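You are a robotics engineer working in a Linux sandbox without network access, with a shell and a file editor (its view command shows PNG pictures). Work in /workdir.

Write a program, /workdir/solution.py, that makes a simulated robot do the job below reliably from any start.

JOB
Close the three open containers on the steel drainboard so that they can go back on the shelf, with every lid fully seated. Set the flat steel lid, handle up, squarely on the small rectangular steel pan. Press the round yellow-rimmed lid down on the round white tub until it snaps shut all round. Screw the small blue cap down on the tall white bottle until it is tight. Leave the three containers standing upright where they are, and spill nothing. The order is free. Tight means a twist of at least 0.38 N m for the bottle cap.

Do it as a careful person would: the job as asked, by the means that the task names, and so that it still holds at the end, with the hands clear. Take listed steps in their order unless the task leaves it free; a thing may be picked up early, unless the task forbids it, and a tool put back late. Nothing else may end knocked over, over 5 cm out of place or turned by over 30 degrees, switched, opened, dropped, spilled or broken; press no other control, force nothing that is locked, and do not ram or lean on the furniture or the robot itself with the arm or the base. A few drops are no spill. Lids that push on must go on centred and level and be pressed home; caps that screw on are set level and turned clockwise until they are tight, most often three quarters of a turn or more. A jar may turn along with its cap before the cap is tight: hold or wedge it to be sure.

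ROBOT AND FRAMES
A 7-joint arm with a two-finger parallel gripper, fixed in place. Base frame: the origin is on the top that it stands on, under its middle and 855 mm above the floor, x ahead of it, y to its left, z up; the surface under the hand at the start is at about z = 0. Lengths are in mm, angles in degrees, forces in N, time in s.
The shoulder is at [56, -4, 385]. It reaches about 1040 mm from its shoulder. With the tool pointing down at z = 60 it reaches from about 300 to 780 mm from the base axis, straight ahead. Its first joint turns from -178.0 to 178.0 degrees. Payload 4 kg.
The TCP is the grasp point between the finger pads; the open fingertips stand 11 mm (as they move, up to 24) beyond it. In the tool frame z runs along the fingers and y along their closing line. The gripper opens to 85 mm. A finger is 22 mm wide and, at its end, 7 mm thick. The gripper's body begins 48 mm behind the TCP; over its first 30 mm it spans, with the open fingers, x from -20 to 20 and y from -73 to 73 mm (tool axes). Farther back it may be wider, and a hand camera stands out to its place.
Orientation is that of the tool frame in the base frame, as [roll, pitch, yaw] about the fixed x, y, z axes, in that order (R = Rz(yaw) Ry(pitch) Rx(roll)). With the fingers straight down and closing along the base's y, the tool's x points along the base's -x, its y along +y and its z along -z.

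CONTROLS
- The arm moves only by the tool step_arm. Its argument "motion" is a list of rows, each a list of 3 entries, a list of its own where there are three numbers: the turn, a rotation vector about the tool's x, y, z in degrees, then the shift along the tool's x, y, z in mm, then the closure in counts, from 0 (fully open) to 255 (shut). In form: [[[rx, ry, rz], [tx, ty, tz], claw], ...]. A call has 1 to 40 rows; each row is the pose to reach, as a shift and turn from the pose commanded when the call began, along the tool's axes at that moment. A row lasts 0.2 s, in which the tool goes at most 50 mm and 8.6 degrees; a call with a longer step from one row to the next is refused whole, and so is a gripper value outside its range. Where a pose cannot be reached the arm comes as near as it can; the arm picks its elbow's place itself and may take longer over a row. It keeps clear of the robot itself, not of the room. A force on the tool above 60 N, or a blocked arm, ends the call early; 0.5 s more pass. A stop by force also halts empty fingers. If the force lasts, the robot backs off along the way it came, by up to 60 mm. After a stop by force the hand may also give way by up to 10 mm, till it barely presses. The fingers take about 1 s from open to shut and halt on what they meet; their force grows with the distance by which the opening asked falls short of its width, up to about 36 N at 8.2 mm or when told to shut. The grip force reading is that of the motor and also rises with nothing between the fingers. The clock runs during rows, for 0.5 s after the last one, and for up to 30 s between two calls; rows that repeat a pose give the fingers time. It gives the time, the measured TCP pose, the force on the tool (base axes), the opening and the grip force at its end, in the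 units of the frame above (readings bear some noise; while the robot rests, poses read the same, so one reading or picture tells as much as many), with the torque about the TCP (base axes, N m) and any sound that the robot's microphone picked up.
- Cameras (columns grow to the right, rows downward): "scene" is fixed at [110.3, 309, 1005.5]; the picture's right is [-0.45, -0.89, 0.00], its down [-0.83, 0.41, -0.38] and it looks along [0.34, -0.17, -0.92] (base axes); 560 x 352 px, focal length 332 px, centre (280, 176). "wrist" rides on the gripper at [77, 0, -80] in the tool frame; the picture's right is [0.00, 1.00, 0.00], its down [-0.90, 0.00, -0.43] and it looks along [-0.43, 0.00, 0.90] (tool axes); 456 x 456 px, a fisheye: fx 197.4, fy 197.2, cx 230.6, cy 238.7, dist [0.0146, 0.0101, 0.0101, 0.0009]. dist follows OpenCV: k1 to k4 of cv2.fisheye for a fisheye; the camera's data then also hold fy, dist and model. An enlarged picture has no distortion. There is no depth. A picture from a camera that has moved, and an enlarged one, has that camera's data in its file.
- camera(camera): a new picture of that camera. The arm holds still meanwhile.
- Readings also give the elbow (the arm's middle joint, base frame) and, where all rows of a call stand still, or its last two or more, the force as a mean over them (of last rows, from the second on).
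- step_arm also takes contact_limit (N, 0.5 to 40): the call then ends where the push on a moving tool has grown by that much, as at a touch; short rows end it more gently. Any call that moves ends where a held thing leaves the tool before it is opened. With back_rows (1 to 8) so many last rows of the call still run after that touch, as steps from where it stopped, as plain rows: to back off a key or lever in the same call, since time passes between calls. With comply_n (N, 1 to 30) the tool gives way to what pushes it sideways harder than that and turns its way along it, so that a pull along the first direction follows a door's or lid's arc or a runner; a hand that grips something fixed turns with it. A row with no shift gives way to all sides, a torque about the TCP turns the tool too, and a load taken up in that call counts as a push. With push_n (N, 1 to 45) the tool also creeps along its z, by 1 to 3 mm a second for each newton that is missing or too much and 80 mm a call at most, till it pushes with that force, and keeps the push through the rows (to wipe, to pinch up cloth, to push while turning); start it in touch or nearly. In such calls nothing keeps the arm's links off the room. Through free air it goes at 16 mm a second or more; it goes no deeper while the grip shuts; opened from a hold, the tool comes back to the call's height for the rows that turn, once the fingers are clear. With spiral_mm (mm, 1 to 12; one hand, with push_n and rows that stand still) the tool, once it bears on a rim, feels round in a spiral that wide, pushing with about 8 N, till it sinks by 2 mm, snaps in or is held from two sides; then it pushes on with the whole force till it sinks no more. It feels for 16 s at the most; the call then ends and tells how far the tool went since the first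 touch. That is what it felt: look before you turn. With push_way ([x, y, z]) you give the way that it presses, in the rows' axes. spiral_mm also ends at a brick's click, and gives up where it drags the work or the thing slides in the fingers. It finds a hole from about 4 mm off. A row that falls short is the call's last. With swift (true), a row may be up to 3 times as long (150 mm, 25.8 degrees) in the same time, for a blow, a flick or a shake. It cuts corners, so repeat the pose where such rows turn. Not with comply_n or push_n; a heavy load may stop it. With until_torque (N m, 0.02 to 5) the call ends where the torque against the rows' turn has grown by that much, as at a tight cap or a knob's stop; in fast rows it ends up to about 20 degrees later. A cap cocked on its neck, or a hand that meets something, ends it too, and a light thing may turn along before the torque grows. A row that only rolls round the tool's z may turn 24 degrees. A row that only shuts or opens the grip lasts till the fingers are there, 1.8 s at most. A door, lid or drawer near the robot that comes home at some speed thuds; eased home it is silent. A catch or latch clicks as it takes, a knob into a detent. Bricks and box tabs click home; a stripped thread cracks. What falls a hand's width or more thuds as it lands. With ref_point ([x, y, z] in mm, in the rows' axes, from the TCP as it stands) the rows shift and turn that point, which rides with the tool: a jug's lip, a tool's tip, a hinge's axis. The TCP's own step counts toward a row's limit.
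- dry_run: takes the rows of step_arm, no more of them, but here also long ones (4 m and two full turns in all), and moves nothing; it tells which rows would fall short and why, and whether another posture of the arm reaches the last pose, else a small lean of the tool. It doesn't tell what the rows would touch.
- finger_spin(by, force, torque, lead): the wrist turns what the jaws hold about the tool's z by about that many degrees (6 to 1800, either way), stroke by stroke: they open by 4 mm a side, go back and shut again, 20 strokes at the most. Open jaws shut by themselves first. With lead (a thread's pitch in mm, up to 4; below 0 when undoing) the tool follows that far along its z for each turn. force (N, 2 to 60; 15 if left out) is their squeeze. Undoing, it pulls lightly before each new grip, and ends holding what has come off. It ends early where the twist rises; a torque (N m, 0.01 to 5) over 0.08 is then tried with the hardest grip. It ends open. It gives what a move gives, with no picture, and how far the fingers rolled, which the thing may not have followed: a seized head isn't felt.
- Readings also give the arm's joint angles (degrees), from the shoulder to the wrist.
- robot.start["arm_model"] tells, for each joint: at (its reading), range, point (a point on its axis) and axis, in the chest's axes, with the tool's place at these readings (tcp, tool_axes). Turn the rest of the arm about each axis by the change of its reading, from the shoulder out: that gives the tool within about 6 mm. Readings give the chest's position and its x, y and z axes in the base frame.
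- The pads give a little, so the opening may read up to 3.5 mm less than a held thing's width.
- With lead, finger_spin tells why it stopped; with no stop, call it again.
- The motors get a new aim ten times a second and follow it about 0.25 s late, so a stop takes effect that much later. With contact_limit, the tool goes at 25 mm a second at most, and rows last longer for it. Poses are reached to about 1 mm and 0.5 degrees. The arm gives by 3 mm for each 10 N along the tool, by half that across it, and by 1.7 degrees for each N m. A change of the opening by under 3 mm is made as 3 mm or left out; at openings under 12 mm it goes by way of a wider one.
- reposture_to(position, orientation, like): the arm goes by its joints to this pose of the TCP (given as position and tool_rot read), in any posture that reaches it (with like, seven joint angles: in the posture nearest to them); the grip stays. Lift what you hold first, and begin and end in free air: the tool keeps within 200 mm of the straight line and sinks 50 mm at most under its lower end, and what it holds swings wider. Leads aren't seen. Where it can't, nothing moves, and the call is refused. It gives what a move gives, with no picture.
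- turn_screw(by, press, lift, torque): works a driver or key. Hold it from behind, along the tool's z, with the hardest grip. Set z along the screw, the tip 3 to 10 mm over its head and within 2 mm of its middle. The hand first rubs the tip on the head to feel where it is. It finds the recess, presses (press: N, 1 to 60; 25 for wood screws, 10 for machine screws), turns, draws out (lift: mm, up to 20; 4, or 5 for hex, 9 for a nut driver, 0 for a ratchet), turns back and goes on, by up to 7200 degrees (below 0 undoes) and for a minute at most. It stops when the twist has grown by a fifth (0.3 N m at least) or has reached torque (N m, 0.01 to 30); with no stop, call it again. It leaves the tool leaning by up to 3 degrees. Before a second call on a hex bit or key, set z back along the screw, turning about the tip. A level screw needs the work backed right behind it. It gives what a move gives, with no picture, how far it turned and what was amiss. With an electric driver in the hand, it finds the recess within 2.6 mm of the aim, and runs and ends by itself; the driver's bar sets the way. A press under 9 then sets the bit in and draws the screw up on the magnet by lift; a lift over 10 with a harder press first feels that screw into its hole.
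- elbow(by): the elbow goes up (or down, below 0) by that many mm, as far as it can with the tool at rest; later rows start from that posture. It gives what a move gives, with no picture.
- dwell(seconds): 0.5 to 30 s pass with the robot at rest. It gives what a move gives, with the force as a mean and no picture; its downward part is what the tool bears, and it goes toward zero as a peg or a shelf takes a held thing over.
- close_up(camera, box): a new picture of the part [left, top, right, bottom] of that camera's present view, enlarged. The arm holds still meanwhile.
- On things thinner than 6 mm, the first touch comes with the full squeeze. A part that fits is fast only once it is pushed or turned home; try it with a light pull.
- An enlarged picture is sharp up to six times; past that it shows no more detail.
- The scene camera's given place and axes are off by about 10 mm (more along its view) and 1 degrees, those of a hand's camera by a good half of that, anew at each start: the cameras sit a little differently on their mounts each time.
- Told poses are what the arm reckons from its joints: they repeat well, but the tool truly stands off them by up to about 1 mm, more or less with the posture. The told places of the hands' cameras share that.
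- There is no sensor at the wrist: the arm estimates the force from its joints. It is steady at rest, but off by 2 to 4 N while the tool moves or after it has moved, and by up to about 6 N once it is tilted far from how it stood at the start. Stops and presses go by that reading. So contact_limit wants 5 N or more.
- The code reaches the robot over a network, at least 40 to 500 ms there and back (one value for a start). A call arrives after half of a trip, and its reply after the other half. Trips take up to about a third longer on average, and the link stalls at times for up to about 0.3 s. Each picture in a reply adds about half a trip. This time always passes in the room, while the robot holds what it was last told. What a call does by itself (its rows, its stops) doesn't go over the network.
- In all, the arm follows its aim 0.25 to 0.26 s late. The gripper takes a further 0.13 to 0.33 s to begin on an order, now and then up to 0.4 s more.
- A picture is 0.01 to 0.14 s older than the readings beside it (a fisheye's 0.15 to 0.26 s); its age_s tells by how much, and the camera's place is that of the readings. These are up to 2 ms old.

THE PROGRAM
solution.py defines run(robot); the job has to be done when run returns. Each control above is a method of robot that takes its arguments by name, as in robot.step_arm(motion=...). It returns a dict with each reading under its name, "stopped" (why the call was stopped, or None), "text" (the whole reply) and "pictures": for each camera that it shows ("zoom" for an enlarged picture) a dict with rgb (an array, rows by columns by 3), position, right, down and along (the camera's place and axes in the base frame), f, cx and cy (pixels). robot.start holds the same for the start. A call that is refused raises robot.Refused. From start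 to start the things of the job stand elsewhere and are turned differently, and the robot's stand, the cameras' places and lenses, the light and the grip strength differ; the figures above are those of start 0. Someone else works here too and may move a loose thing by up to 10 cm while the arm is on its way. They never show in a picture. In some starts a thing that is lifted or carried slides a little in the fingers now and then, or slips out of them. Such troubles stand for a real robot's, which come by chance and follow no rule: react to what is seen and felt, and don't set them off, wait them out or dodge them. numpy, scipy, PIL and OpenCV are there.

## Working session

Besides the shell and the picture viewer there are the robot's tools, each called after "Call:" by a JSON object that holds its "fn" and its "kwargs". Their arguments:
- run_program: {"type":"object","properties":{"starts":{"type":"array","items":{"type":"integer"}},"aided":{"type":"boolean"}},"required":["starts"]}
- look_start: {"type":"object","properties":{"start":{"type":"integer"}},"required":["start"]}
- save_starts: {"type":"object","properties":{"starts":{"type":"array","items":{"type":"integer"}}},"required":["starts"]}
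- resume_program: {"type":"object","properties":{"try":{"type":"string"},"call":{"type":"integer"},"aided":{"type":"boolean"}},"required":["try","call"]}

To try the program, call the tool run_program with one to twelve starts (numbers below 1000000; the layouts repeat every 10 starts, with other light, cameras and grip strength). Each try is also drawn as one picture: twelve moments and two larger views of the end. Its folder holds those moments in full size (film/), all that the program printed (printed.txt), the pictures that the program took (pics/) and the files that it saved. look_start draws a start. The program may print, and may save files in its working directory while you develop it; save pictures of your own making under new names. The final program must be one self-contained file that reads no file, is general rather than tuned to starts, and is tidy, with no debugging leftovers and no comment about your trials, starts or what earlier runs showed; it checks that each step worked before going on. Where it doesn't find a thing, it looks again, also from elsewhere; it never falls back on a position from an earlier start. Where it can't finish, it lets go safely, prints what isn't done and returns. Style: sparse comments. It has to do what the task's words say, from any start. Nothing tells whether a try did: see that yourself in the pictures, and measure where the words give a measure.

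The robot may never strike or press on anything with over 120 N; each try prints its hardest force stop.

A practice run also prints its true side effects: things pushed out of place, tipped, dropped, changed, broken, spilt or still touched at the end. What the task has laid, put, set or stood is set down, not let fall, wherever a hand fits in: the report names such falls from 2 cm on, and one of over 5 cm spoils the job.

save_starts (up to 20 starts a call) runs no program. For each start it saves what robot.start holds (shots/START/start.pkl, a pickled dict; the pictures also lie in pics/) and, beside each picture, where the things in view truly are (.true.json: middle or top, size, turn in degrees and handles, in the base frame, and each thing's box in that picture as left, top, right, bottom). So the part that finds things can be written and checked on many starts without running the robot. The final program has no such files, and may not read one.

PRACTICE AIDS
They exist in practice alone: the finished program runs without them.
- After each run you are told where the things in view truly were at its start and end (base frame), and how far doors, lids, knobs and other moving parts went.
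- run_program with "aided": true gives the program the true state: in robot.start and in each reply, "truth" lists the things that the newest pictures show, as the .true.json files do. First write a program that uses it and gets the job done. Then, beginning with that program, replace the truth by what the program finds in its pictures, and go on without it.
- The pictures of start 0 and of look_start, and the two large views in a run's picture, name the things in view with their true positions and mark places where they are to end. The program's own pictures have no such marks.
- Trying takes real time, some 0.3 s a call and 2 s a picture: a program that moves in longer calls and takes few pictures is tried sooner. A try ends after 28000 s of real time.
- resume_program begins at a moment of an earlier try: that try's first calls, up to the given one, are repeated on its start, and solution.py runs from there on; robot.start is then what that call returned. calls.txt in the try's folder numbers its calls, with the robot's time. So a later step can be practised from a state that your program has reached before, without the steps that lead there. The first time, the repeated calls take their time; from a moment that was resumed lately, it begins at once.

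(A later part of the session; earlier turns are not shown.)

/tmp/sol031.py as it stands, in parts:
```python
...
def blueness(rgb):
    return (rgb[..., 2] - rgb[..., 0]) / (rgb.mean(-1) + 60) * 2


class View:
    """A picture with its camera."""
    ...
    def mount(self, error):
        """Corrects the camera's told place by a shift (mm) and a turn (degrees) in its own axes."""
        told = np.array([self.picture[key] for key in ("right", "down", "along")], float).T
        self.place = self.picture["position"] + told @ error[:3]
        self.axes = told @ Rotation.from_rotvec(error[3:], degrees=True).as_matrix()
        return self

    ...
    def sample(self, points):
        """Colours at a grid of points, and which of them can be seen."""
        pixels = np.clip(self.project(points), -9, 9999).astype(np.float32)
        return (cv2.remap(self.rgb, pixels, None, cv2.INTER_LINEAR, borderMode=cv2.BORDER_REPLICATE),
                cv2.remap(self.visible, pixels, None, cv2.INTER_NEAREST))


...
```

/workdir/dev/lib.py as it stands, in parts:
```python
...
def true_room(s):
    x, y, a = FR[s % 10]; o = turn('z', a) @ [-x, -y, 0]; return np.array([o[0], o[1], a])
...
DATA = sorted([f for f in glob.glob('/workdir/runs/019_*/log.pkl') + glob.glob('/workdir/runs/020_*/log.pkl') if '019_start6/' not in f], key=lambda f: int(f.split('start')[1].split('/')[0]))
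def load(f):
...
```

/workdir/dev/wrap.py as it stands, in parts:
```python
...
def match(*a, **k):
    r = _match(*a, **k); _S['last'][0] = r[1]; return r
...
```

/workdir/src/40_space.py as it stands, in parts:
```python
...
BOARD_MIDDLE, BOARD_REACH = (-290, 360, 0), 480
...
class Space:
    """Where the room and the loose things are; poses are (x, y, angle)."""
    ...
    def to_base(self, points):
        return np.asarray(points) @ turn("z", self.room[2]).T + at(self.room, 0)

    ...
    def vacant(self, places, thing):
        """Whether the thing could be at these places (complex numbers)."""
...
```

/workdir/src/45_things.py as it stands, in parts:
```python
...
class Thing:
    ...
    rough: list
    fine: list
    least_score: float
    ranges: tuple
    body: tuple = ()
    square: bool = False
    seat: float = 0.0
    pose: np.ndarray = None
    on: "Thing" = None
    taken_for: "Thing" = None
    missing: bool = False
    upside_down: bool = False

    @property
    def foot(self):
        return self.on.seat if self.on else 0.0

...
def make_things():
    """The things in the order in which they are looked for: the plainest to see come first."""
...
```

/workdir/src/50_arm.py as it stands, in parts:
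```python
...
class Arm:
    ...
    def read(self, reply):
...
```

Call:
{"fn": "run_program", "kwargs": {"starts": [41,1001,1011,1021,1031,1041,1051,1000,1002,1003,1004,1005], "aided": true}}

```text
start 41: the program ran to its end; ended at 57 s after 33 calls; force stops 0; side effects: none; picture: runs/046_start41/film.png
truly, at the start (base frame, mm): steel pan lid middle [184.0, 315.0, 18.0], turned -96.0 degrees; sixth size steel pan middle [520.0, 347.0, 33.0], turned 23.0 degrees; soda crystals tub middle [597.0, 137.0, 54.0], turned 22.0 degrees; pot detergent bottle middle [346.0, 81.0, 119.0], turned -157.0 degrees; bottle cap middle [280.0, 180.0, 9.0], turned -90.0 degrees
truly, at the end (base frame, mm): steel pan lid middle [184.0, 315.0, 18.0], turned -96.0 degrees; sixth size steel pan middle [520.0, 347.0, 33.0], turned 23.0 degrees; soda crystals tub middle [597.0, 137.0, 54.0], turned 22.0 degrees; pot detergent bottle middle [346.0, 81.0, 119.0], turned -157.0 degrees; bottle cap middle [280.0, 180.0, 9.0], turned -90.0 degrees
truly, parts that move: left swing spout turns from -70 (shut) to 70 (open) degrees: -38 at the start, -38 to -38 on the way, -38 at the end; left mixer hot tap turns from 0 (shut) to 120 (open) degrees: 0 at the start, 0 to 0 on the way, 0 at the end
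ok | calls 33 time 57.2 cpu 12

start 1001: the program ran to its end; ended at 82 s after 43 calls; force stops 0; side effects: none; picture: runs/046_start1001/film.png
truly, at the start (base frame, mm): steel pan lid middle [184.0, 315.0, 18.0], turned -96.0 degrees; sixth size steel pan middle [520.0, 347.0, 33.0], turned 23.0 degrees; soda crystals tub middle [597.0, 137.0, 54.0], turned 22.0 degrees; pot detergent bottle middle [346.0, 81.0, 119.0], turned -157.0 degrees; left swing spout middle [573.0, -382.0, 201.0], turned to -38.0 degrees (shut -70.0, open 70.0); lid middle [400.0, -108.0, 5.0], turned -90.0 degrees
truly, at the end (base frame, mm): steel pan lid middle [184.0, 315.0, 18.0], turned -96.0 degrees; sixth size steel pan middle [520.0, 347.0, 33.0], turned 23.0 degrees; soda crystals tub middle [597.0, 137.0, 54.0], turned 22.0 degrees; pot detergent bottle middle [346.0, 81.0, 119.0], turned -157.0 degrees; bottle cap middle [280.0, 180.0, 9.0], turned -90.0 degrees
truly, parts that move: left swing spout turns from -70 (shut) to 70 (open) degrees: -38 at the start, -38 to -38 on the way, -38 at the end; left mixer hot tap turns from 0 (shut) to 120 (open) degrees: 0 at the start, 0 to 0 on the way, 0 at the end
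ok | calls 43 time 81.5 cpu 12

start 1011: the program ran to its end; ended at 70 s after 40 calls; force stops 0; side effects: none; picture: runs/046_start1011/film.png
truly, at the start (base frame, mm): steel pan lid middle [184.0, 315.0, 18.0], turned -96.0 degrees; sixth size steel pan middle [520.0, 347.0, 33.0], turned 23.0 degrees; soda crystals tub middle [597.0, 137.0, 54.0], turned 22.0 degrees; pot detergent bottle middle [346.0, 81.0, 119.0], turned -157.0 degrees; bottle cap middle [280.0, 180.0, 9.0], turned -90.0 degrees
truly, at the end (base frame, mm): steel pan lid middle [184.0, 315.0, 18.0], turned -96.0 degrees; sixth size steel pan middle [520.0, 347.0, 33.0], turned 23.0 degrees; soda crystals tub middle [597.0, 137.0, 54.0], turned 22.0 degrees; pot detergent bottle middle [346.0, 81.0, 119.0], turned -157.0 degrees; bottle cap middle [280.0, 180.0, 9.0], turned -90.0 degrees
truly, parts that move: left swing spout turns from -70 (shut) to 70 (open) degrees: -38 at the start, -38 to -38 on the way, -38 at the end; left mixer hot tap turns from 0 (shut) to 120 (open) degrees: 0 at the start, 0 to 0 on the way, 0 at the end
ok | calls 40 time 69.4 cpu 11

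start 1021: the program ran to its end; ended at 66 s after 39 calls; force stops 0; side effects: none; picture: runs/046_start1021/film.png
truly, at the start (base frame, mm): steel pan lid middle [184.0, 315.0, 18.0], turned -96.0 degrees; sixth size steel pan middle [520.0, 347.0, 33.0], turned 23.0 degrees; soda crystals tub middle [597.0, 137.0, 54.0], turned 22.0 degrees; pot detergent bottle middle [346.0, 81.0, 119.0], turned -157.0 degrees; bottle cap middle [280.0, 180.0, 9.0], turned -90.0 degrees
truly, at the end (base frame, mm): steel pan lid middle [184.0, 315.0, 18.0], turned -96.0 degrees; sixth size steel pan middle [520.0, 347.0, 33.0], turned 23.0 degrees; soda crystals tub middle [597.0, 137.0, 54.0], turned 22.0 degrees; pot detergent bottle middle [346.0, 81.0, 119.0], turned -157.0 degrees; bottle cap middle [280.0, 180.0, 9.0], turned -90.0 degrees
truly, parts that move: left swing spout turns from -70 (shut) to 70 (open) degrees: -38 at the start, -38 to -38 on the way, -38 at the end; left mixer hot tap turns from 0 (shut) to 120 (open) degrees: 0 at the start, 0 to 0 on the way, 0 at the end
ok | calls 39 time 65.8 cpu 11

start 1031: the program ran to its end; ended at 73 s after 38 calls; force stops 0; side effects: none; picture: runs/046_start1031/film.png
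truly, at the start (base frame, mm): steel pan lid middle [184.0, 315.0, 18.0], turned -96.0 degrees; sixth size steel pan middle [520.0, 347.0, 33.0], turned 23.0 degrees; soda crystals tub middle [597.0, 137.0, 54.0], turned 22.0 degrees; pot detergent bottle middle [346.0, 81.0, 119.0], turned -157.0 degrees
truly, at the end (base frame, mm): steel pan lid middle [184.0, 315.0, 18.0], turned -96.0 degrees; sixth size steel pan middle [520.0, 347.0, 33.0], turned 23.0 degrees; soda crystals tub middle [597.0, 137.0, 54.0], turned 22.0 degrees; pot detergent bottle middle [346.0, 81.0, 119.0], turned -157.0 degrees; bottle cap middle [280.0, 180.0, 9.0], turned -90.0 degrees
truly, parts that move: left swing spout turns from -70 (shut) to 70 (open) degrees: -38 at the start, -38 to -38 on the way, -38 at the end; left mixer hot tap turns from 0 (shut) to 120 (open) degrees: 0 at the start, 0 to 0 on the way, 0 at the end
ok | calls 38 time 72.0 cpu 12

start 1041: the program ran to its end; ended at 69 s after 42 calls; force stops 0; side effects: none; picture: runs/046_start1041/film.png
truly, at the start (base frame, mm): steel pan lid middle [184.0, 315.0, 18.0], turned -96.0 degrees; sixth size steel pan middle [520.0, 347.0, 33.0], turned 23.0 degrees; soda crystals tub middle [597.0, 137.0, 54.0], turned 22.0 degrees; pot detergent bottle middle [346.0, 81.0, 119.0], turned -157.0 degrees
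truly, at the end (base frame, mm): steel pan lid middle [184.0, 315.0, 18.0], turned -96.0 degrees; sixth size steel pan middle [520.0, 347.0, 33.0], turned 23.0 degrees; soda crystals tub middle [597.0, 137.0, 54.0], turned 22.0 degrees; pot detergent bottle middle [346.0, 81.0, 119.0], turned -157.0 degrees; bottle cap middle [280.0, 180.0, 9.0], turned -90.0 degrees
truly, parts that move: left swing spout turns from -70 (shut) to 70 (open) degrees: -38 at the start, -38 to -38 on the way, -38 at the end; left mixer hot tap turns from 0 (shut) to 120 (open) degrees: 0 at the start, 0 to 0 on the way, 0 at the end
ok | calls 42 time 69.1 cpu 11

start 1051: the program ran to its end; ended at 79 s after 44 calls; force stops 0; side effects: none; picture: runs/046_start1051/film.png
truly, at the start (base frame, mm): steel pan lid middle [184.0, 315.0, 18.0], turned -96.0 degrees; sixth size steel pan middle [520.0, 347.0, 33.0], turned 23.0 degrees; soda crystals tub middle [597.0, 137.0, 54.0], turned 22.0 degrees; pot detergent bottle middle [346.0, 81.0, 119.0], turned -157.0 degrees; left swing spout middle [573.0, -382.0, 201.0], turned to -38.0 degrees (shut -70.0, open 70.0); left mixer hot tap middle [635.0, -330.0, 158.0], turned to 0.0 degrees (shut 0.0, open 120.0); lid middle [400.0, -108.0, 5.0], turned -90.0 degrees
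truly, at the end (base frame, mm): steel pan lid middle [184.0, 315.0, 18.0], turned -96.0 degrees; sixth size steel pan middle [520.0, 347.0, 33.0], turned 23.0 degrees; soda crystals tub middle [597.0, 137.0, 54.0], turned 22.0 degrees; pot detergent bottle middle [346.0, 81.0, 119.0], turned -157.0 degrees; bottle cap middle [280.0, 180.0, 9.0], turned -90.0 degrees
truly, parts that move: left swing spout turns from -70 (shut) to 70 (open) degrees: -38 at the start, -38 to -38 on the way, -38 at the end; left mixer hot tap turns from 0 (shut) to 120 (open) degrees: 0 at the start, 0 to 0 on the way, 0 at the end
ok | calls 44 time 79.2 cpu 12

start 1000: the program ran to its end; ended at 53 s after 33 calls; force stops 0; side effects: none; picture: runs/046_start1000/film.png
truly, at the start (base frame, mm): steel pan lid middle [305.0, 373.0, 18.0], turned -171.0 degrees; sixth size steel pan middle [574.0, 312.0, 33.0], turned -85.0 degrees; soda crystals tub middle [386.0, 177.0, 54.0], turned 112.0 degrees; pot detergent bottle middle [591.0, 80.0, 119.0], turned -173.0 degrees
truly, at the end (base frame, mm): steel pan lid middle [305.0, 373.0, 18.0], turned -171.0 degrees; sixth size steel pan middle [574.0, 312.0, 33.0], turned -85.0 degrees; soda crystals tub middle [386.0, 177.0, 54.0], turned 112.0 degrees; pot detergent bottle middle [591.0, 80.0, 119.0], turned -173.0 degrees; bottle cap middle [280.0, 230.0, 9.0], turned -90.0 degrees
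truly, parts that move: left swing spout turns from -70 (shut) to 70 (open) degrees: -38 at the start, -38 to -38 on the way, -38 at the end; left mixer hot tap turns from 0 (shut) to 120 (open) degrees: 0 at the start, 0 to 0 on the way, 0 at the end
ok | calls 33 time 52.3 cpu 11

start 1002: the program ran to its end; ended at 77 s after 45 calls; force stops 0; side effects: none; picture: runs/046_start1002/film.png
truly, at the start (base frame, mm): steel pan lid middle [244.0, 455.0, 18.0], turned -101.0 degrees; sixth size steel pan middle [564.0, 412.0, 33.0], turned 114.0 degrees; soda crystals tub middle [445.0, 181.0, 54.0], turned 57.0 degrees; pot detergent bottle middle [581.0, 68.0, 119.0], turned -91.0 degrees; lid middle [400.0, 29.0, 5.0], turned -90.0 degrees; left swing spout middle [573.0, -332.0, 201.0], turned to -38.0 degrees (shut -70.0, open 70.0); left mixer hot tap middle [635.0, -280.0, 158.0], turned to 0.0 degrees (shut 0.0, open 120.0); bottle cap middle [280.0, 230.0, 9.0], turned -90.0 degrees
truly, at the end (base frame, mm): steel pan lid middle [244.0, 455.0, 18.0], turned -101.0 degrees; sixth size steel pan middle [564.0, 412.0, 33.0], turned 114.0 degrees; soda crystals tub middle [445.0, 181.0, 54.0], turned 57.0 degrees; pot detergent bottle middle [581.0, 68.0, 119.0], turned -91.0 degrees; bottle cap middle [280.0, 230.0, 9.0], turned -90.0 degrees
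truly, parts that move: left swing spout turns from -70 (shut) to 70 (open) degrees: -38 at the start, -38 to -38 on the way, -38 at the end; left mixer hot tap turns from 0 (shut) to 120 (open) degrees: 0 at the start, 0 to 0 on the way, 0 at the end
ok | calls 44 time 76.4 cpu 12

start 1003: the program ran to its end; ended at 73 s after 40 calls; force stops 0; side effects: none; picture: runs/046_start1003/film.png
truly, at the start (base frame, mm): steel pan lid middle [197.0, 435.0, 18.0], turned -126.0 degrees; sixth size steel pan middle [535.0, 425.0, 33.0], turned 176.0 degrees; soda crystals tub middle [428.0, 129.0, 54.0], turned 135.0 degrees; pot detergent bottle middle [558.0, -62.0, 119.0], turned -177.0 degrees; lid middle [437.0, -20.0, 5.0], turned -90.0 degrees; left swing spout middle [573.0, -332.0, 201.0], turned to -38.0 degrees (shut -70.0, open 70.0); left mixer hot tap middle [635.0, -280.0, 158.0], turned to 0.0 degrees (shut 0.0, open 120.0)
truly, at the end (base frame, mm): steel pan lid middle [197.0, 435.0, 18.0], turned -126.0 degrees; sixth size steel pan middle [535.0, 425.0, 33.0], turned 176.0 degrees; soda crystals tub middle [428.0, 129.0, 54.0], turned 135.0 degrees; pot detergent bottle middle [558.0, -62.0, 119.0], turned -177.0 degrees; bottle cap middle [280.0, 230.0, 9.0], turned -90.0 degrees
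truly, parts that move: left swing spout turns from -70 (shut) to 70 (open) degrees: -38 at the start, -38 to -38 on the way, -38 at the end; left mixer hot tap turns from 0 (shut) to 120 (open) degrees: 0 at the start, 0 to 0 on the way, 0 at the end
ok | calls 40 time 72.4 cpu 13

start 1004: the program ran to its end; ended at 82 s after 47 calls; force stops 0; side effects: none; picture: runs/046_start1004/film.png
truly, at the start (base frame, mm): steel pan lid middle [180.0, 363.0, 18.0], turned 3.0 degrees; sixth size steel pan middle [450.0, 437.0, 33.0], turned -117.0 degrees; soda crystals tub middle [418.0, 172.0, 54.0], turned -2.0 degrees; pot detergent bottle middle [550.0, 43.0, 119.0], turned -61.0 degrees
truly, at the end (base frame, mm): steel pan lid middle [180.0, 363.0, 18.0], turned 3.0 degrees; sixth size steel pan middle [450.0, 437.0, 33.0], turned -117.0 degrees; soda crystals tub middle [418.0, 172.0, 54.0], turned -2.0 degrees; pot detergent bottle middle [550.0, 43.0, 119.0], turned -61.0 degrees; bottle cap middle [280.0, 230.0, 9.0], turned -90.0 degrees
truly, parts that move: left swing spout turns from -70 (shut) to 70 (open) degrees: -38 at the start, -38 to -38 on the way, -38 at the end; left mixer hot tap turns from 0 (shut) to 120 (open) degrees: 0 at the start, 0 to 0 on the way, 0 at the end
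ok | calls 47 time 81.4 cpu 12

start 1005: the program ran to its end; ended at 49 s after 31 calls; force stops 0; side effects: none; picture: runs/046_start1005/film.png
truly, at the start (base frame, mm): steel pan lid middle [205.0, 372.0, 18.0], turned 6.0 degrees; sixth size steel pan middle [433.0, 446.0, 33.0], turned 170.0 degrees; soda crystals tub middle [551.0, 271.0, 54.0], turned -6.0 degrees; pot detergent bottle middle [569.0, 41.0, 119.0], turned 168.0 degrees; bottle cap middle [280.0, 230.0, 9.0], turned -90.0 degrees
truly, at the end (base frame, mm): steel pan lid middle [205.0, 372.0, 18.0], turned 6.0 degrees; sixth size steel pan middle [433.0, 446.0, 33.0], turned 170.0 degrees; soda crystals tub middle [551.0, 271.0, 54.0], turned -6.0 degrees; pot detergent bottle middle [569.0, 41.0, 119.0], turned 168.0 degrees; bottle cap middle [280.0, 230.0, 9.0], turned -90.0 degrees
truly, parts that move: left swing spout turns from -70 (shut) to 70 (open) degrees: -38 at the start, -38 to -38 on the way, -38 at the end; left mixer hot tap turns from 0 (shut) to 120 (open) degrees: 0 at the start, 0 to 0 on the way, 0 at the end
ok | calls 31 time 48.5 cpu 11
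```

```bash
cd /workdir && cat > dev/b1.py <<'E'
exec(open('/workdir/dev/lib.py').read())
NAMES = {'blue cap': 'bottle cap', 'yellow lid': 'lid', 'bottle': 'pot detergent bottle', 'tub': 'soda crystals tub', 'pan': 'sixth size steel pan', 'steel lid': 'steel pan lid'}
KEY = {'blue cap': 'cap', 'yellow lid': 'lid', 'bottle': 'bottle', 'tub': 'tub', 'pan': 'pan', 'steel lid': 'plate'}
def sets(runs=('046',), old=True):
    for f in sorted(sum([glob.glob(f'runs/{r}_*/log.pkl') for r in runs],[])):
        e=[e for e in pickle.load(open(f,'rb')) if e['reach']=='search'][0]; vs=[]
        for p,m in e['views']:
            v=View(p).mount(e['error']); v.visible=m.astype(np.float32); vs.append(v)
        yield int(f.split('start')[1].split('/')[0]), vs, {k:np.array(e['truth'][n]['centre'],float) for k,n in NAMES.items() if n in e['truth']}
    for f in DATA if old else []:
        s,L,view,eyes=load(f); eyes.error=np.zeros(6)
        tags=[f'survey{k} wrist' for k in range(6) if f'survey{k} wrist' in L]
        yield s,[view(t) for t in tags],{k:np.array(L[tags[-1]]['truth'][n],float) for k,n in KEY.items()}
def margin(s,vs,truth,T,body):
    sp=Space([]); sp.room=true_room(s); cache={}
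    def base(places):
        if 'b' not in cache: cache['b']=-2.0*~sp.vacant(places,T)+(body(vs,T.body,places) if T.body else 0)
        return cache['b']
    t=complex(*truth[T.name][:2]); ang=np.arange(0,180,6) if T.square else (0.,)
    p1,s1=match(vs,T.rough,sp.to_base(BOARD_MIDDLE),BOARD_REACH,5,ang,lambda P:base(P)-9*(abs(P-t)>20))
    p2,s2=match(vs,T.rough,sp.to_base(BOARD_MIDDLE),BOARD_REACH,5,ang,lambda P:base(P)-9*(abs(P-t)<40))
    return s1,s2,p2
if __name__=='__main__':
    S=list(sets()); pickle.dump([(s,[(v.picture,v.visible.astype(bool),v.place,v.axes) for v in vs],t) for s,vs,t in S],open('/tmp/sets.pkl','wb'))
    TH=make_things()
    for s,vs,truth in S:
        print(s,len(vs),*[f"{T.name} {a:.2f} m {a-b:.2f} {p[:2].round()}" for T in (TH[5],TH[2]) for a,b,p in [margin(s,vs,truth,T,pale_body)]])
E
python dev/b1.py
```

```text
1000 6 bottle 1.33 m 0.57 [193. 409.] tub 1.46 m 0.67 [663.  59.]
1001 6 bottle 0.92 m 0.04 [198. 104.] tub 1.64 m 0.92 [638. 144.]
1002 6 bottle 1.31 m 0.37 [218. 164.] tub 1.38 m 0.72 [653. 189.]
1003 6 bottle 1.45 m 0.50 [193. 169.] tub 1.47 m 0.70 [653. 179.]
1004 6 bottle 1.31 m 0.57 [198. 414.] tub 1.59 m 0.83 [648. -46.]
1005 6 bottle 1.31 m 0.47 [203. 164.] tub 1.62 m 0.88 [568.  54.]
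1011 6 bottle 0.82 m -0.16 [198.  99.] tub 1.71 m 0.80 [638. 144.]
1021 6 bottle 0.88 m 0.19 [223. 129.] tub 1.33 m 0.69 [-37. 274.]
1031 6 bottle 1.01 m 0.10 [198. 109.] tub 1.74 m 1.00 [638. 144.]
1041 6 bottle 0.97 m -0.00 [203. 109.] tub 1.88 m 0.98 [638. 149.]
1051 6 bottle 0.95 m -0.03 [203. 119.] tub 1.53 m 0.83 [663. 144.]
41 6 bottle 0.79 m -0.06 [193.  94.] tub 1.83 m 0.98 [638. 144.]
0 6 bottle 1.53 m 0.72 [548.  89.] tub 1.57 m 0.80 [563.  74.]
1 6 bottle 0.80 m -0.06 [203. 119.] tub 1.35 m 0.63 [648. 149.]
2 6 bottle 1.18 m 0.33 [198. 184.] tub 1.48 m 0.71 [-47. 279.]
3 6 bottle 1.67 m 0.67 [208. 174.] tub 1.42 m 0.56 [558. -56.]
4 6 bottle 1.20 m 0.43 [208. 169.] tub 1.42 m 0.68 [638. -51.]
5 6 bottle 1.31 m 0.47 [208. 159.] tub 1.56 m 0.78 [568.  54.]
7 6 bottle 1.24 m 0.47 [503.  49.] tub 1.59 m 0.71 [533.  54.]
8 6 bottle 1.64 m 0.89 [ 359. -326.] tub 1.52 m 0.66 [ 389. -361.]
9 6 bottle 1.56 m 0.81 [394. 153.] tub 1.53 m 0.65 [ 299. -402.]
10 6 bottle 1.35 m 0.60 [193. 424.] tub 1.51 m 0.75 [563.  79.]
11 6 bottle 0.85 m 0.04 [208. 109.] tub 1.59 m 0.87 [638. 144.]
12 6 bottle 1.12 m 0.19 [543.  84.] tub 1.35 m 0.64 [-47. 274.]
13 6 bottle 1.46 m 0.48 [198. 174.] tub 1.30 m 0.55 [618. -56.]
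14 6 bottle 1.22 m 0.44 [198. 149.] tub 1.24 m 0.66 [633. -61.]
15 6 bottle 1.50 m 0.70 [198. 164.] tub 1.73 m 0.86 [568.  54.]
16 6 bottle 1.43 m 0.58 [208. 159.] tub 1.49 m 0.60 [553. 179.]
17 6 bottle 1.52 m 0.71 [503.  39.] tub 1.80 m 0.83 [563. 199.]
18 6 bottle 1.48 m 0.75 [409. 194.] tub 1.55 m 0.62 [ 394. -361.]
19 6 bottle 1.31 m 0.43 [354. 138.] tub 1.45 m 0.67 [369. 133.]
21 6 bottle 0.86 m 0.00 [203.  99.] tub 1.48 m 0.67 [638. 149.]
28 6 bottle 1.33 m 0.46 [ 354. -326.] tub 1.50 m 0.37 [ 379. -351.]
29 6 bottle 1.35 m 0.54 [344. 133.] tub 1.35 m 0.54 [339. 143.]
36 6 bottle 1.62 m 0.94 [503. 164.] tub 1.70 m 0.84 [563. 174.]
```

```bash
cd /workdir && cat > dev/b2.py <<'E'
__name__='x'
exec(open('/workdir/dev/b1.py').read())
S=[]
for s,vs,t in pickle.load(open('/tmp/sets.pkl','rb')):
    V=[]
    for p,m,pl,ax in vs:
        v=View(p); v.visible=m.astype(np.float32); v.place,v.axes=pl,ax; V.append(v)
    S.append((s,V,t))
def make(neg=-1.0, prior=0.3, wcore=1.0, cap=255, scale=0.3):
    def body(views, profile, places):
        def tones(view, spots, z):
            rgb, visible = view.sample(np.dstack([spots.real, spots.imag, np.full(spots.shape, z)]))
            return np.where(blueness(rgb) > 0.9, 190, rgb.min(-1)) + 12, visible
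        flanks, seen, core = 0, prior * len(profile), 0
        for radius, z in profile:
            for view in views:
                across = 1j * np.exp(1j * np.angle(places - complex(*view.place[:2])))
                offsets = (5 - radius, radius - 5, -radius - 6, radius + 6)
                tone, visible = map(np.array, zip(*(tones(view, places + across * offset, z) for offset in offsets)))
                c = np.tanh(np.log(tone[:2].min(0) / tone[2:]) / scale)
                if neg > -1:
                    glare = (tone[2:] > 225) & (tone[:2].min(0) > 130) & (tone[:2].max(0) < 235)
                    c = np.where(glare & (c < 0), -neg * c * 2, c)
                flanks = flanks + visible.min(0) * c.mean(0)
                seen = seen + visible.min(0)
        for radius, z in profile[:3]:
            tone, visible = map(np.array, zip(*(tones(view, places, z) for view in views)))
            darkest = np.minimum(np.where(visible > 0, tone, 255).min(0), cap) * np.minimum(visible.sum(0) / min(3, len(views)), 1)
            size = int(1.4 * radius / abs(places[0, 1] - places[0, 0])) | 1
            core = core + cv2.blur(np.float32(darkest), (size, size)) / cap / 3
        return flanks / seen + wcore * core
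    return body
TH=make_things()
def ev(name, body, which=5, sub=None):
    m={s:(lambda r:r[0]-r[1])(margin(s,vs,t,TH[which],body)) for s,vs,t in S if sub is None or s in sub}
    print(name, 'min %.2f mean %.2f'%(min(m.values()),np.mean(list(m.values()))), {s:round(float(v),2) for s,v in sorted(m.items(),key=lambda kv:kv[1])[:7]}, flush=True)
SUB=(1001,1011,1021,1041,41,1,21,12,2,1002,19,28)
if len(sys.argv)>1: exec(sys.argv[1])
E
python dev/b2.py "
ev('base',make(),sub=SUB)
ev('prior1.5',make(prior=1.5),sub=SUB)
ev('cap170',make(cap=170),sub=SUB)
ev('neg',make(neg=0.5),sub=SUB)
ev('all',make(neg=0.5,cap=170,prior=1.5),sub=SUB)
"
```

```text
Traceback (most recent call last):
  File "/workdir/dev/b2.py", line 2, in <module>
    exec(open('/workdir/dev/b1.py').read())
    ~~~~^^^^^^^^^^^^^^^^^^^^^^^^^^^^^^^^^^^
  File "<string>", line 1, in <module>
  File "<string>", line 4, in <module>
  File "/workdir/src/45_things.py", line 4, in <module>
    @dataclass(eq=False)
     ~~~~~~~~~^^^^^^^^^^
AttributeError: 'NoneType' object has no attribute '__dict__'. Did you mean: '__dir__'?
```

```bash
cd /workdir && sed -i 's/: "Thing" = None/: object = None/' src/45_things.py && python dev/b2.py "
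ev('base',make(),sub=SUB)
ev('prior1.5',make(prior=1.5),sub=SUB)
ev('cap170',make(cap=170),sub=SUB)
ev('neg',make(neg=0.5),sub=SUB)
ev('all',make(neg=0.5,cap=170,prior=1.5),sub=SUB)
"
```

```text
base min -0.16 mean 0.14 {1011: -0.16, 1: -0.06, 41: -0.06, 1041: -0.0, 21: 0.0, 1001: 0.04, 12: 0.19}
prior1.5 min -0.15 mean 0.12 {1011: -0.15, 1: -0.05, 41: -0.04, 1041: -0.02, 21: 0.02, 1001: 0.03, 12: 0.15}
cap170 min -0.21 mean 0.13 {1011: -0.21, 1: -0.09, 41: -0.08, 1041: -0.02, 1001: -0.0, 21: 0.01, 1021: 0.18}
neg min -0.13 mean 0.16 {1011: -0.13, 1: -0.09, 41: -0.07, 21: -0.0, 1001: 0.01, 1041: 0.11, 12: 0.19}
all min -0.16 mean 0.13 {1011: -0.16, 1: -0.1, 41: -0.08, 1001: -0.03, 1041: 0.06, 21: 0.08, 12: 0.14}
```

```bash
cd /workdir && python dev/b2.py "
s,vs,t=[x for x in S if x[0]==1011][0]
T=TH[5]; ims=[]
for name,b in (('edges',lambda *a:0),('flank',make(wcore=0)),('both',make())):
    for P in (t['bottle'][:2],(198,99)):
        print(name,P,match(vs,T.rough,np.array(P),6,5,bonus=lambda pl:b(vs,T.body,pl)))
for v in vs:
    im=(v.picture['rgb']*(0.6+0.4*v.visible[...,None])).astype(np.uint8); im=cv2.resize(im,None,fx=2,fy=2)
    for P,c in ((t['bottle'][:2],(0,255,0)),((198,99),(255,0,0))):
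        a=heading(bearing(np.array(P)-v.place[:2])+90)
        for r,z in T.body:
            for k in (-1,1): cv2.circle(im,tuple(int(2*x+1) for x in v.project(at(P,z)+k*r*a)),3,c,-1)
    ims.append(cv2.resize(im[:700],(520,400)))
Image.fromarray(np.vstack([np.hstack(ims[:3]),np.hstack(ims[3:])])).save('/tmp/b2.png')
"
```

```text
edges [346.  81.] (array([341.,  76.,   0.]), np.float64(0.23111194569038712))
edges (198, 99) (array([198., 104.,   0.]), np.float64(0.25117979963383547))
flank [346.  81.] (array([346.,  76.,   0.]), np.float64(0.3491526642698564))
flank (198, 99) (array([198.,  99.,   0.]), np.float64(0.3682500842523402))
both [346.  81.] (array([346.,  76.,   0.]), np.float64(0.5820670375484742))
both (198, 99) (array([198.,  99.,   0.]), np.float64(1.0084910068225688))
```

View /tmp/b2.png

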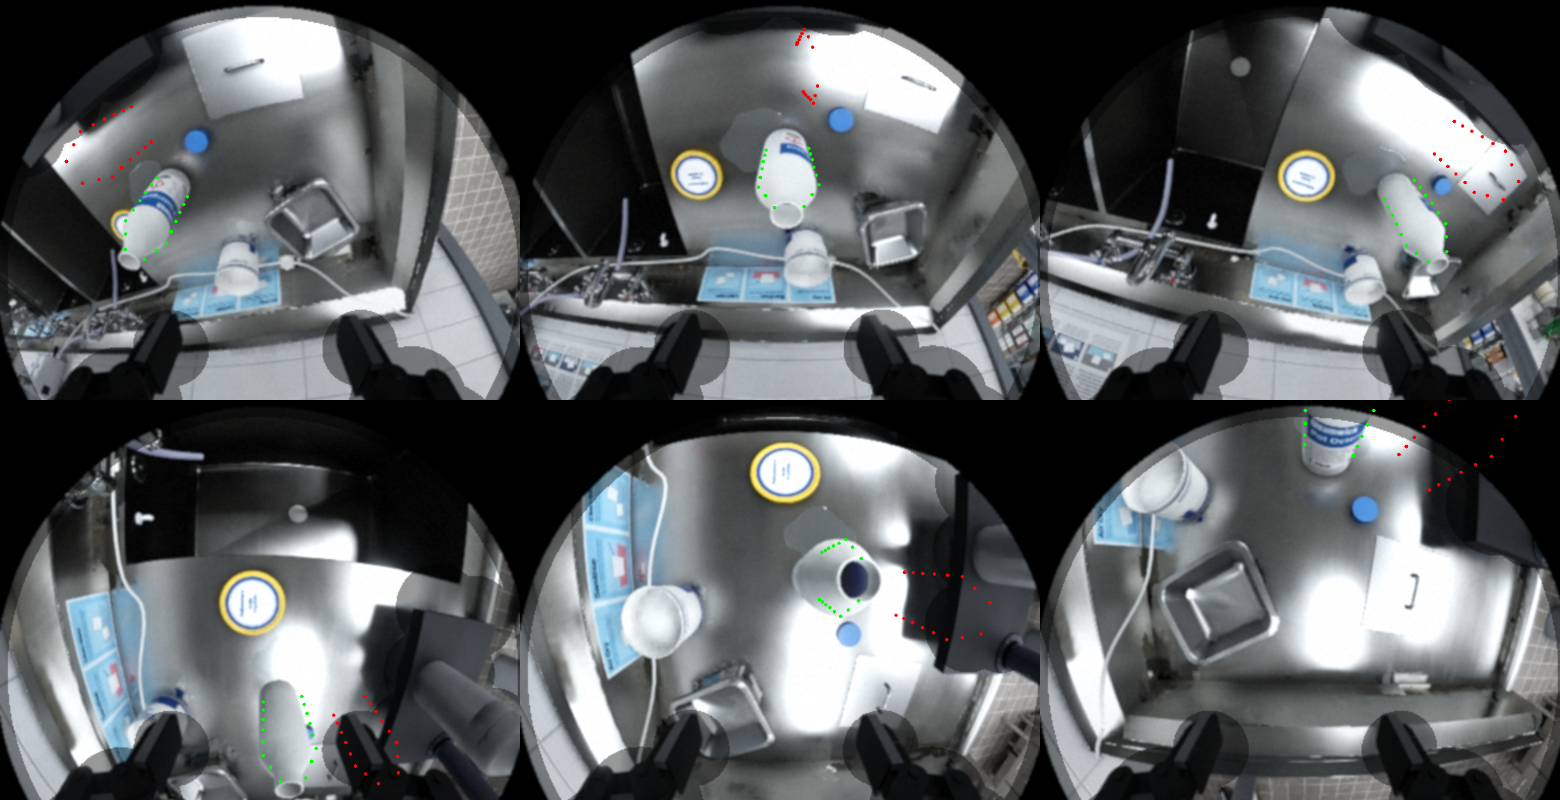

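```bash
cd /workdir && python - <<'E'
p='dev/b2.py'; s=open(p).read()
s=s.replace("scale=0.3):","scale=0.3, blue=0.9, sat=256, satv=120):").replace("return np.where(blueness(rgb) > 0.9, 190, rgb.min(-1)) + 12, visible","t = rgb.min(-1); return np.where(blueness(rgb) > blue, 190, np.where(t > sat, satv, t)) + 12, visible")
open(p,'w').write(s)
E
(python dev/b2.py "
ev('blue.5',make(blue=.5),sub=SUB)
ev('blue.35',make(blue=.35),sub=SUB)
ev('sat245',make(sat=245),sub=SUB)
" > /tmp/o1.txt &) ; python dev/b2.py "
ev('blue.5 sat245',make(blue=.5,sat=245),sub=SUB)
ev('blue.5 sat235',make(blue=.5,sat=235),sub=SUB)
ev('blue.5 sat245 60',make(blue=.5,sat=245,satv=60),sub=SUB)
"; sleep 5; cat /tmp/o1.txt
```

```text
blue.5 sat245 min 0.07 mean 0.28 {21: 0.07, 41: 0.12, 1: 0.13, 1001: 0.15, 1011: 0.19, 12: 0.19, 1041: 0.2}
blue.5 sat235 min 0.07 mean 0.29 {21: 0.07, 1041: 0.12, 41: 0.14, 12: 0.15, 1: 0.16, 1001: 0.18, 1011: 0.22}
blue.5 sat245 60 min 0.07 mean 0.30 {21: 0.07, 41: 0.12, 1: 0.13, 1001: 0.14, 12: 0.21, 1041: 0.24, 1021: 0.26}
blue.5 min 0.07 mean 0.23 {21: 0.07, 1011: 0.09, 1001: 0.1, 41: 0.12, 1: 0.13, 1041: 0.14, 12: 0.15}
blue.35 min 0.11 mean 0.28 {1011: 0.11, 1001: 0.19, 41: 0.2, 1041: 0.23, 21: 0.23, 1021: 0.28, 2: 0.3}
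sat245 min -0.06 mean 0.19 {1: -0.06, 41: -0.06, 1011: -0.05, 21: 0.0, 1001: 0.1, 1041: 0.11, 12: 0.19}
```

```bash
cd /workdir && python - <<'E'
p='dev/b2.py'; s=open(p).read()
s=s.replace("satv=120):","satv=120, steep=0):").replace("            darkest =","            visible = visible * np.array([np.abs(places - complex(*v.place[:2])) > steep * (v.place[2] - z) for v in views])\n            darkest =")
open(p,'w').write(s)
E
(python dev/b2.py "
ev('blue.35 sat245',make(blue=.35,sat=245),sub=SUB)
ev('blue.25 sat245',make(blue=.25,sat=245),sub=SUB)
ev('blue.35 sat245 neg',make(blue=.35,sat=245,neg=.3),sub=SUB)
" > /tmp/o1.txt &) ; python dev/b2.py "
ev('steep.5 sat245',make(steep=.5,sat=245),sub=SUB)
ev('steep.8 blue.5 sat245',make(steep=.8,blue=.5,sat=245),sub=SUB)
ev('steep.5 blue.35 sat245',make(steep=.5,blue=.35,sat=245),sub=SUB)
"; sleep 5; cat /tmp/o1.txt
```

```text
steep.5 sat245 min 0.11 mean 0.40 {1: 0.11, 12: 0.19, 1021: 0.26, 1011: 0.34, 21: 0.35, 2: 0.38, 1041: 0.39}
steep.8 blue.5 sat245 min 0.19 mean 0.44 {12: 0.19, 1: 0.26, 1021: 0.29, 1041: 0.38, 2: 0.38, 21: 0.42, 28: 0.47}
steep.5 blue.35 sat245 min 0.31 mean 0.46 {1021: 0.31, 12: 0.35, 2: 0.37, 1041: 0.38, 1: 0.4, 28: 0.46, 1011: 0.47}
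blue.35 sat245 min 0.20 mean 0.33 {41: 0.2, 1011: 0.21, 21: 0.23, 1041: 0.24, 1001: 0.25, 1021: 0.28, 2: 0.31}
blue.25 sat245 min -0.05 mean 0.29 {1: -0.05, 1041: 0.23, 2: 0.25, 1011: 0.26, 21: 0.27, 41: 0.27, 1021: 0.29}
blue.35 sat245 neg min 0.19 mean 0.33 {41: 0.19, 1011: 0.19, 1041: 0.23, 21: 0.23, 1001: 0.25, 1021: 0.34, 1: 0.36}
```

```bash
cd /workdir && (python dev/b2.py "
ev('bottle steep.7 blue.4 sat245',make(steep=.7,blue=.4,sat=245))
ev('bottle steep.7 blue.4 sat245 prior1',make(steep=.7,blue=.4,sat=245,prior=1))
" > /tmp/o1.txt &) ; python dev/b2.py "
ev('tub steep.7 blue.4 sat245',make(steep=.7,blue=.4,sat=245),2)
ev('tub steep.7 blue.4',make(steep=.7,blue=.4),2)
"; sleep 45; cat /tmp/o1.txt
```

```text
tub steep.7 blue.4 sat245 min 0.16 mean 0.56 {1: 0.16, 28: 0.24, 9: 0.25, 15: 0.29, 12: 0.31, 1051: 0.33, 3: 0.38}
tub steep.7 blue.4 min 0.16 mean 0.58 {1: 0.16, 3: 0.3, 1051: 0.33, 13: 0.39, 28: 0.39, 16: 0.43, 14: 0.45}
bottle steep.7 blue.4 sat245 min 0.19 mean 0.55 {1: 0.19, 15: 0.26, 1021: 0.27, 12: 0.27, 2: 0.35, 10: 0.41, 1000: 0.44}
bottle steep.7 blue.4 sat245 prior1 min 0.17 mean 0.50 {1: 0.17, 15: 0.23, 12: 0.23, 1021: 0.25, 2: 0.31, 10: 0.36, 18: 0.39}
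```

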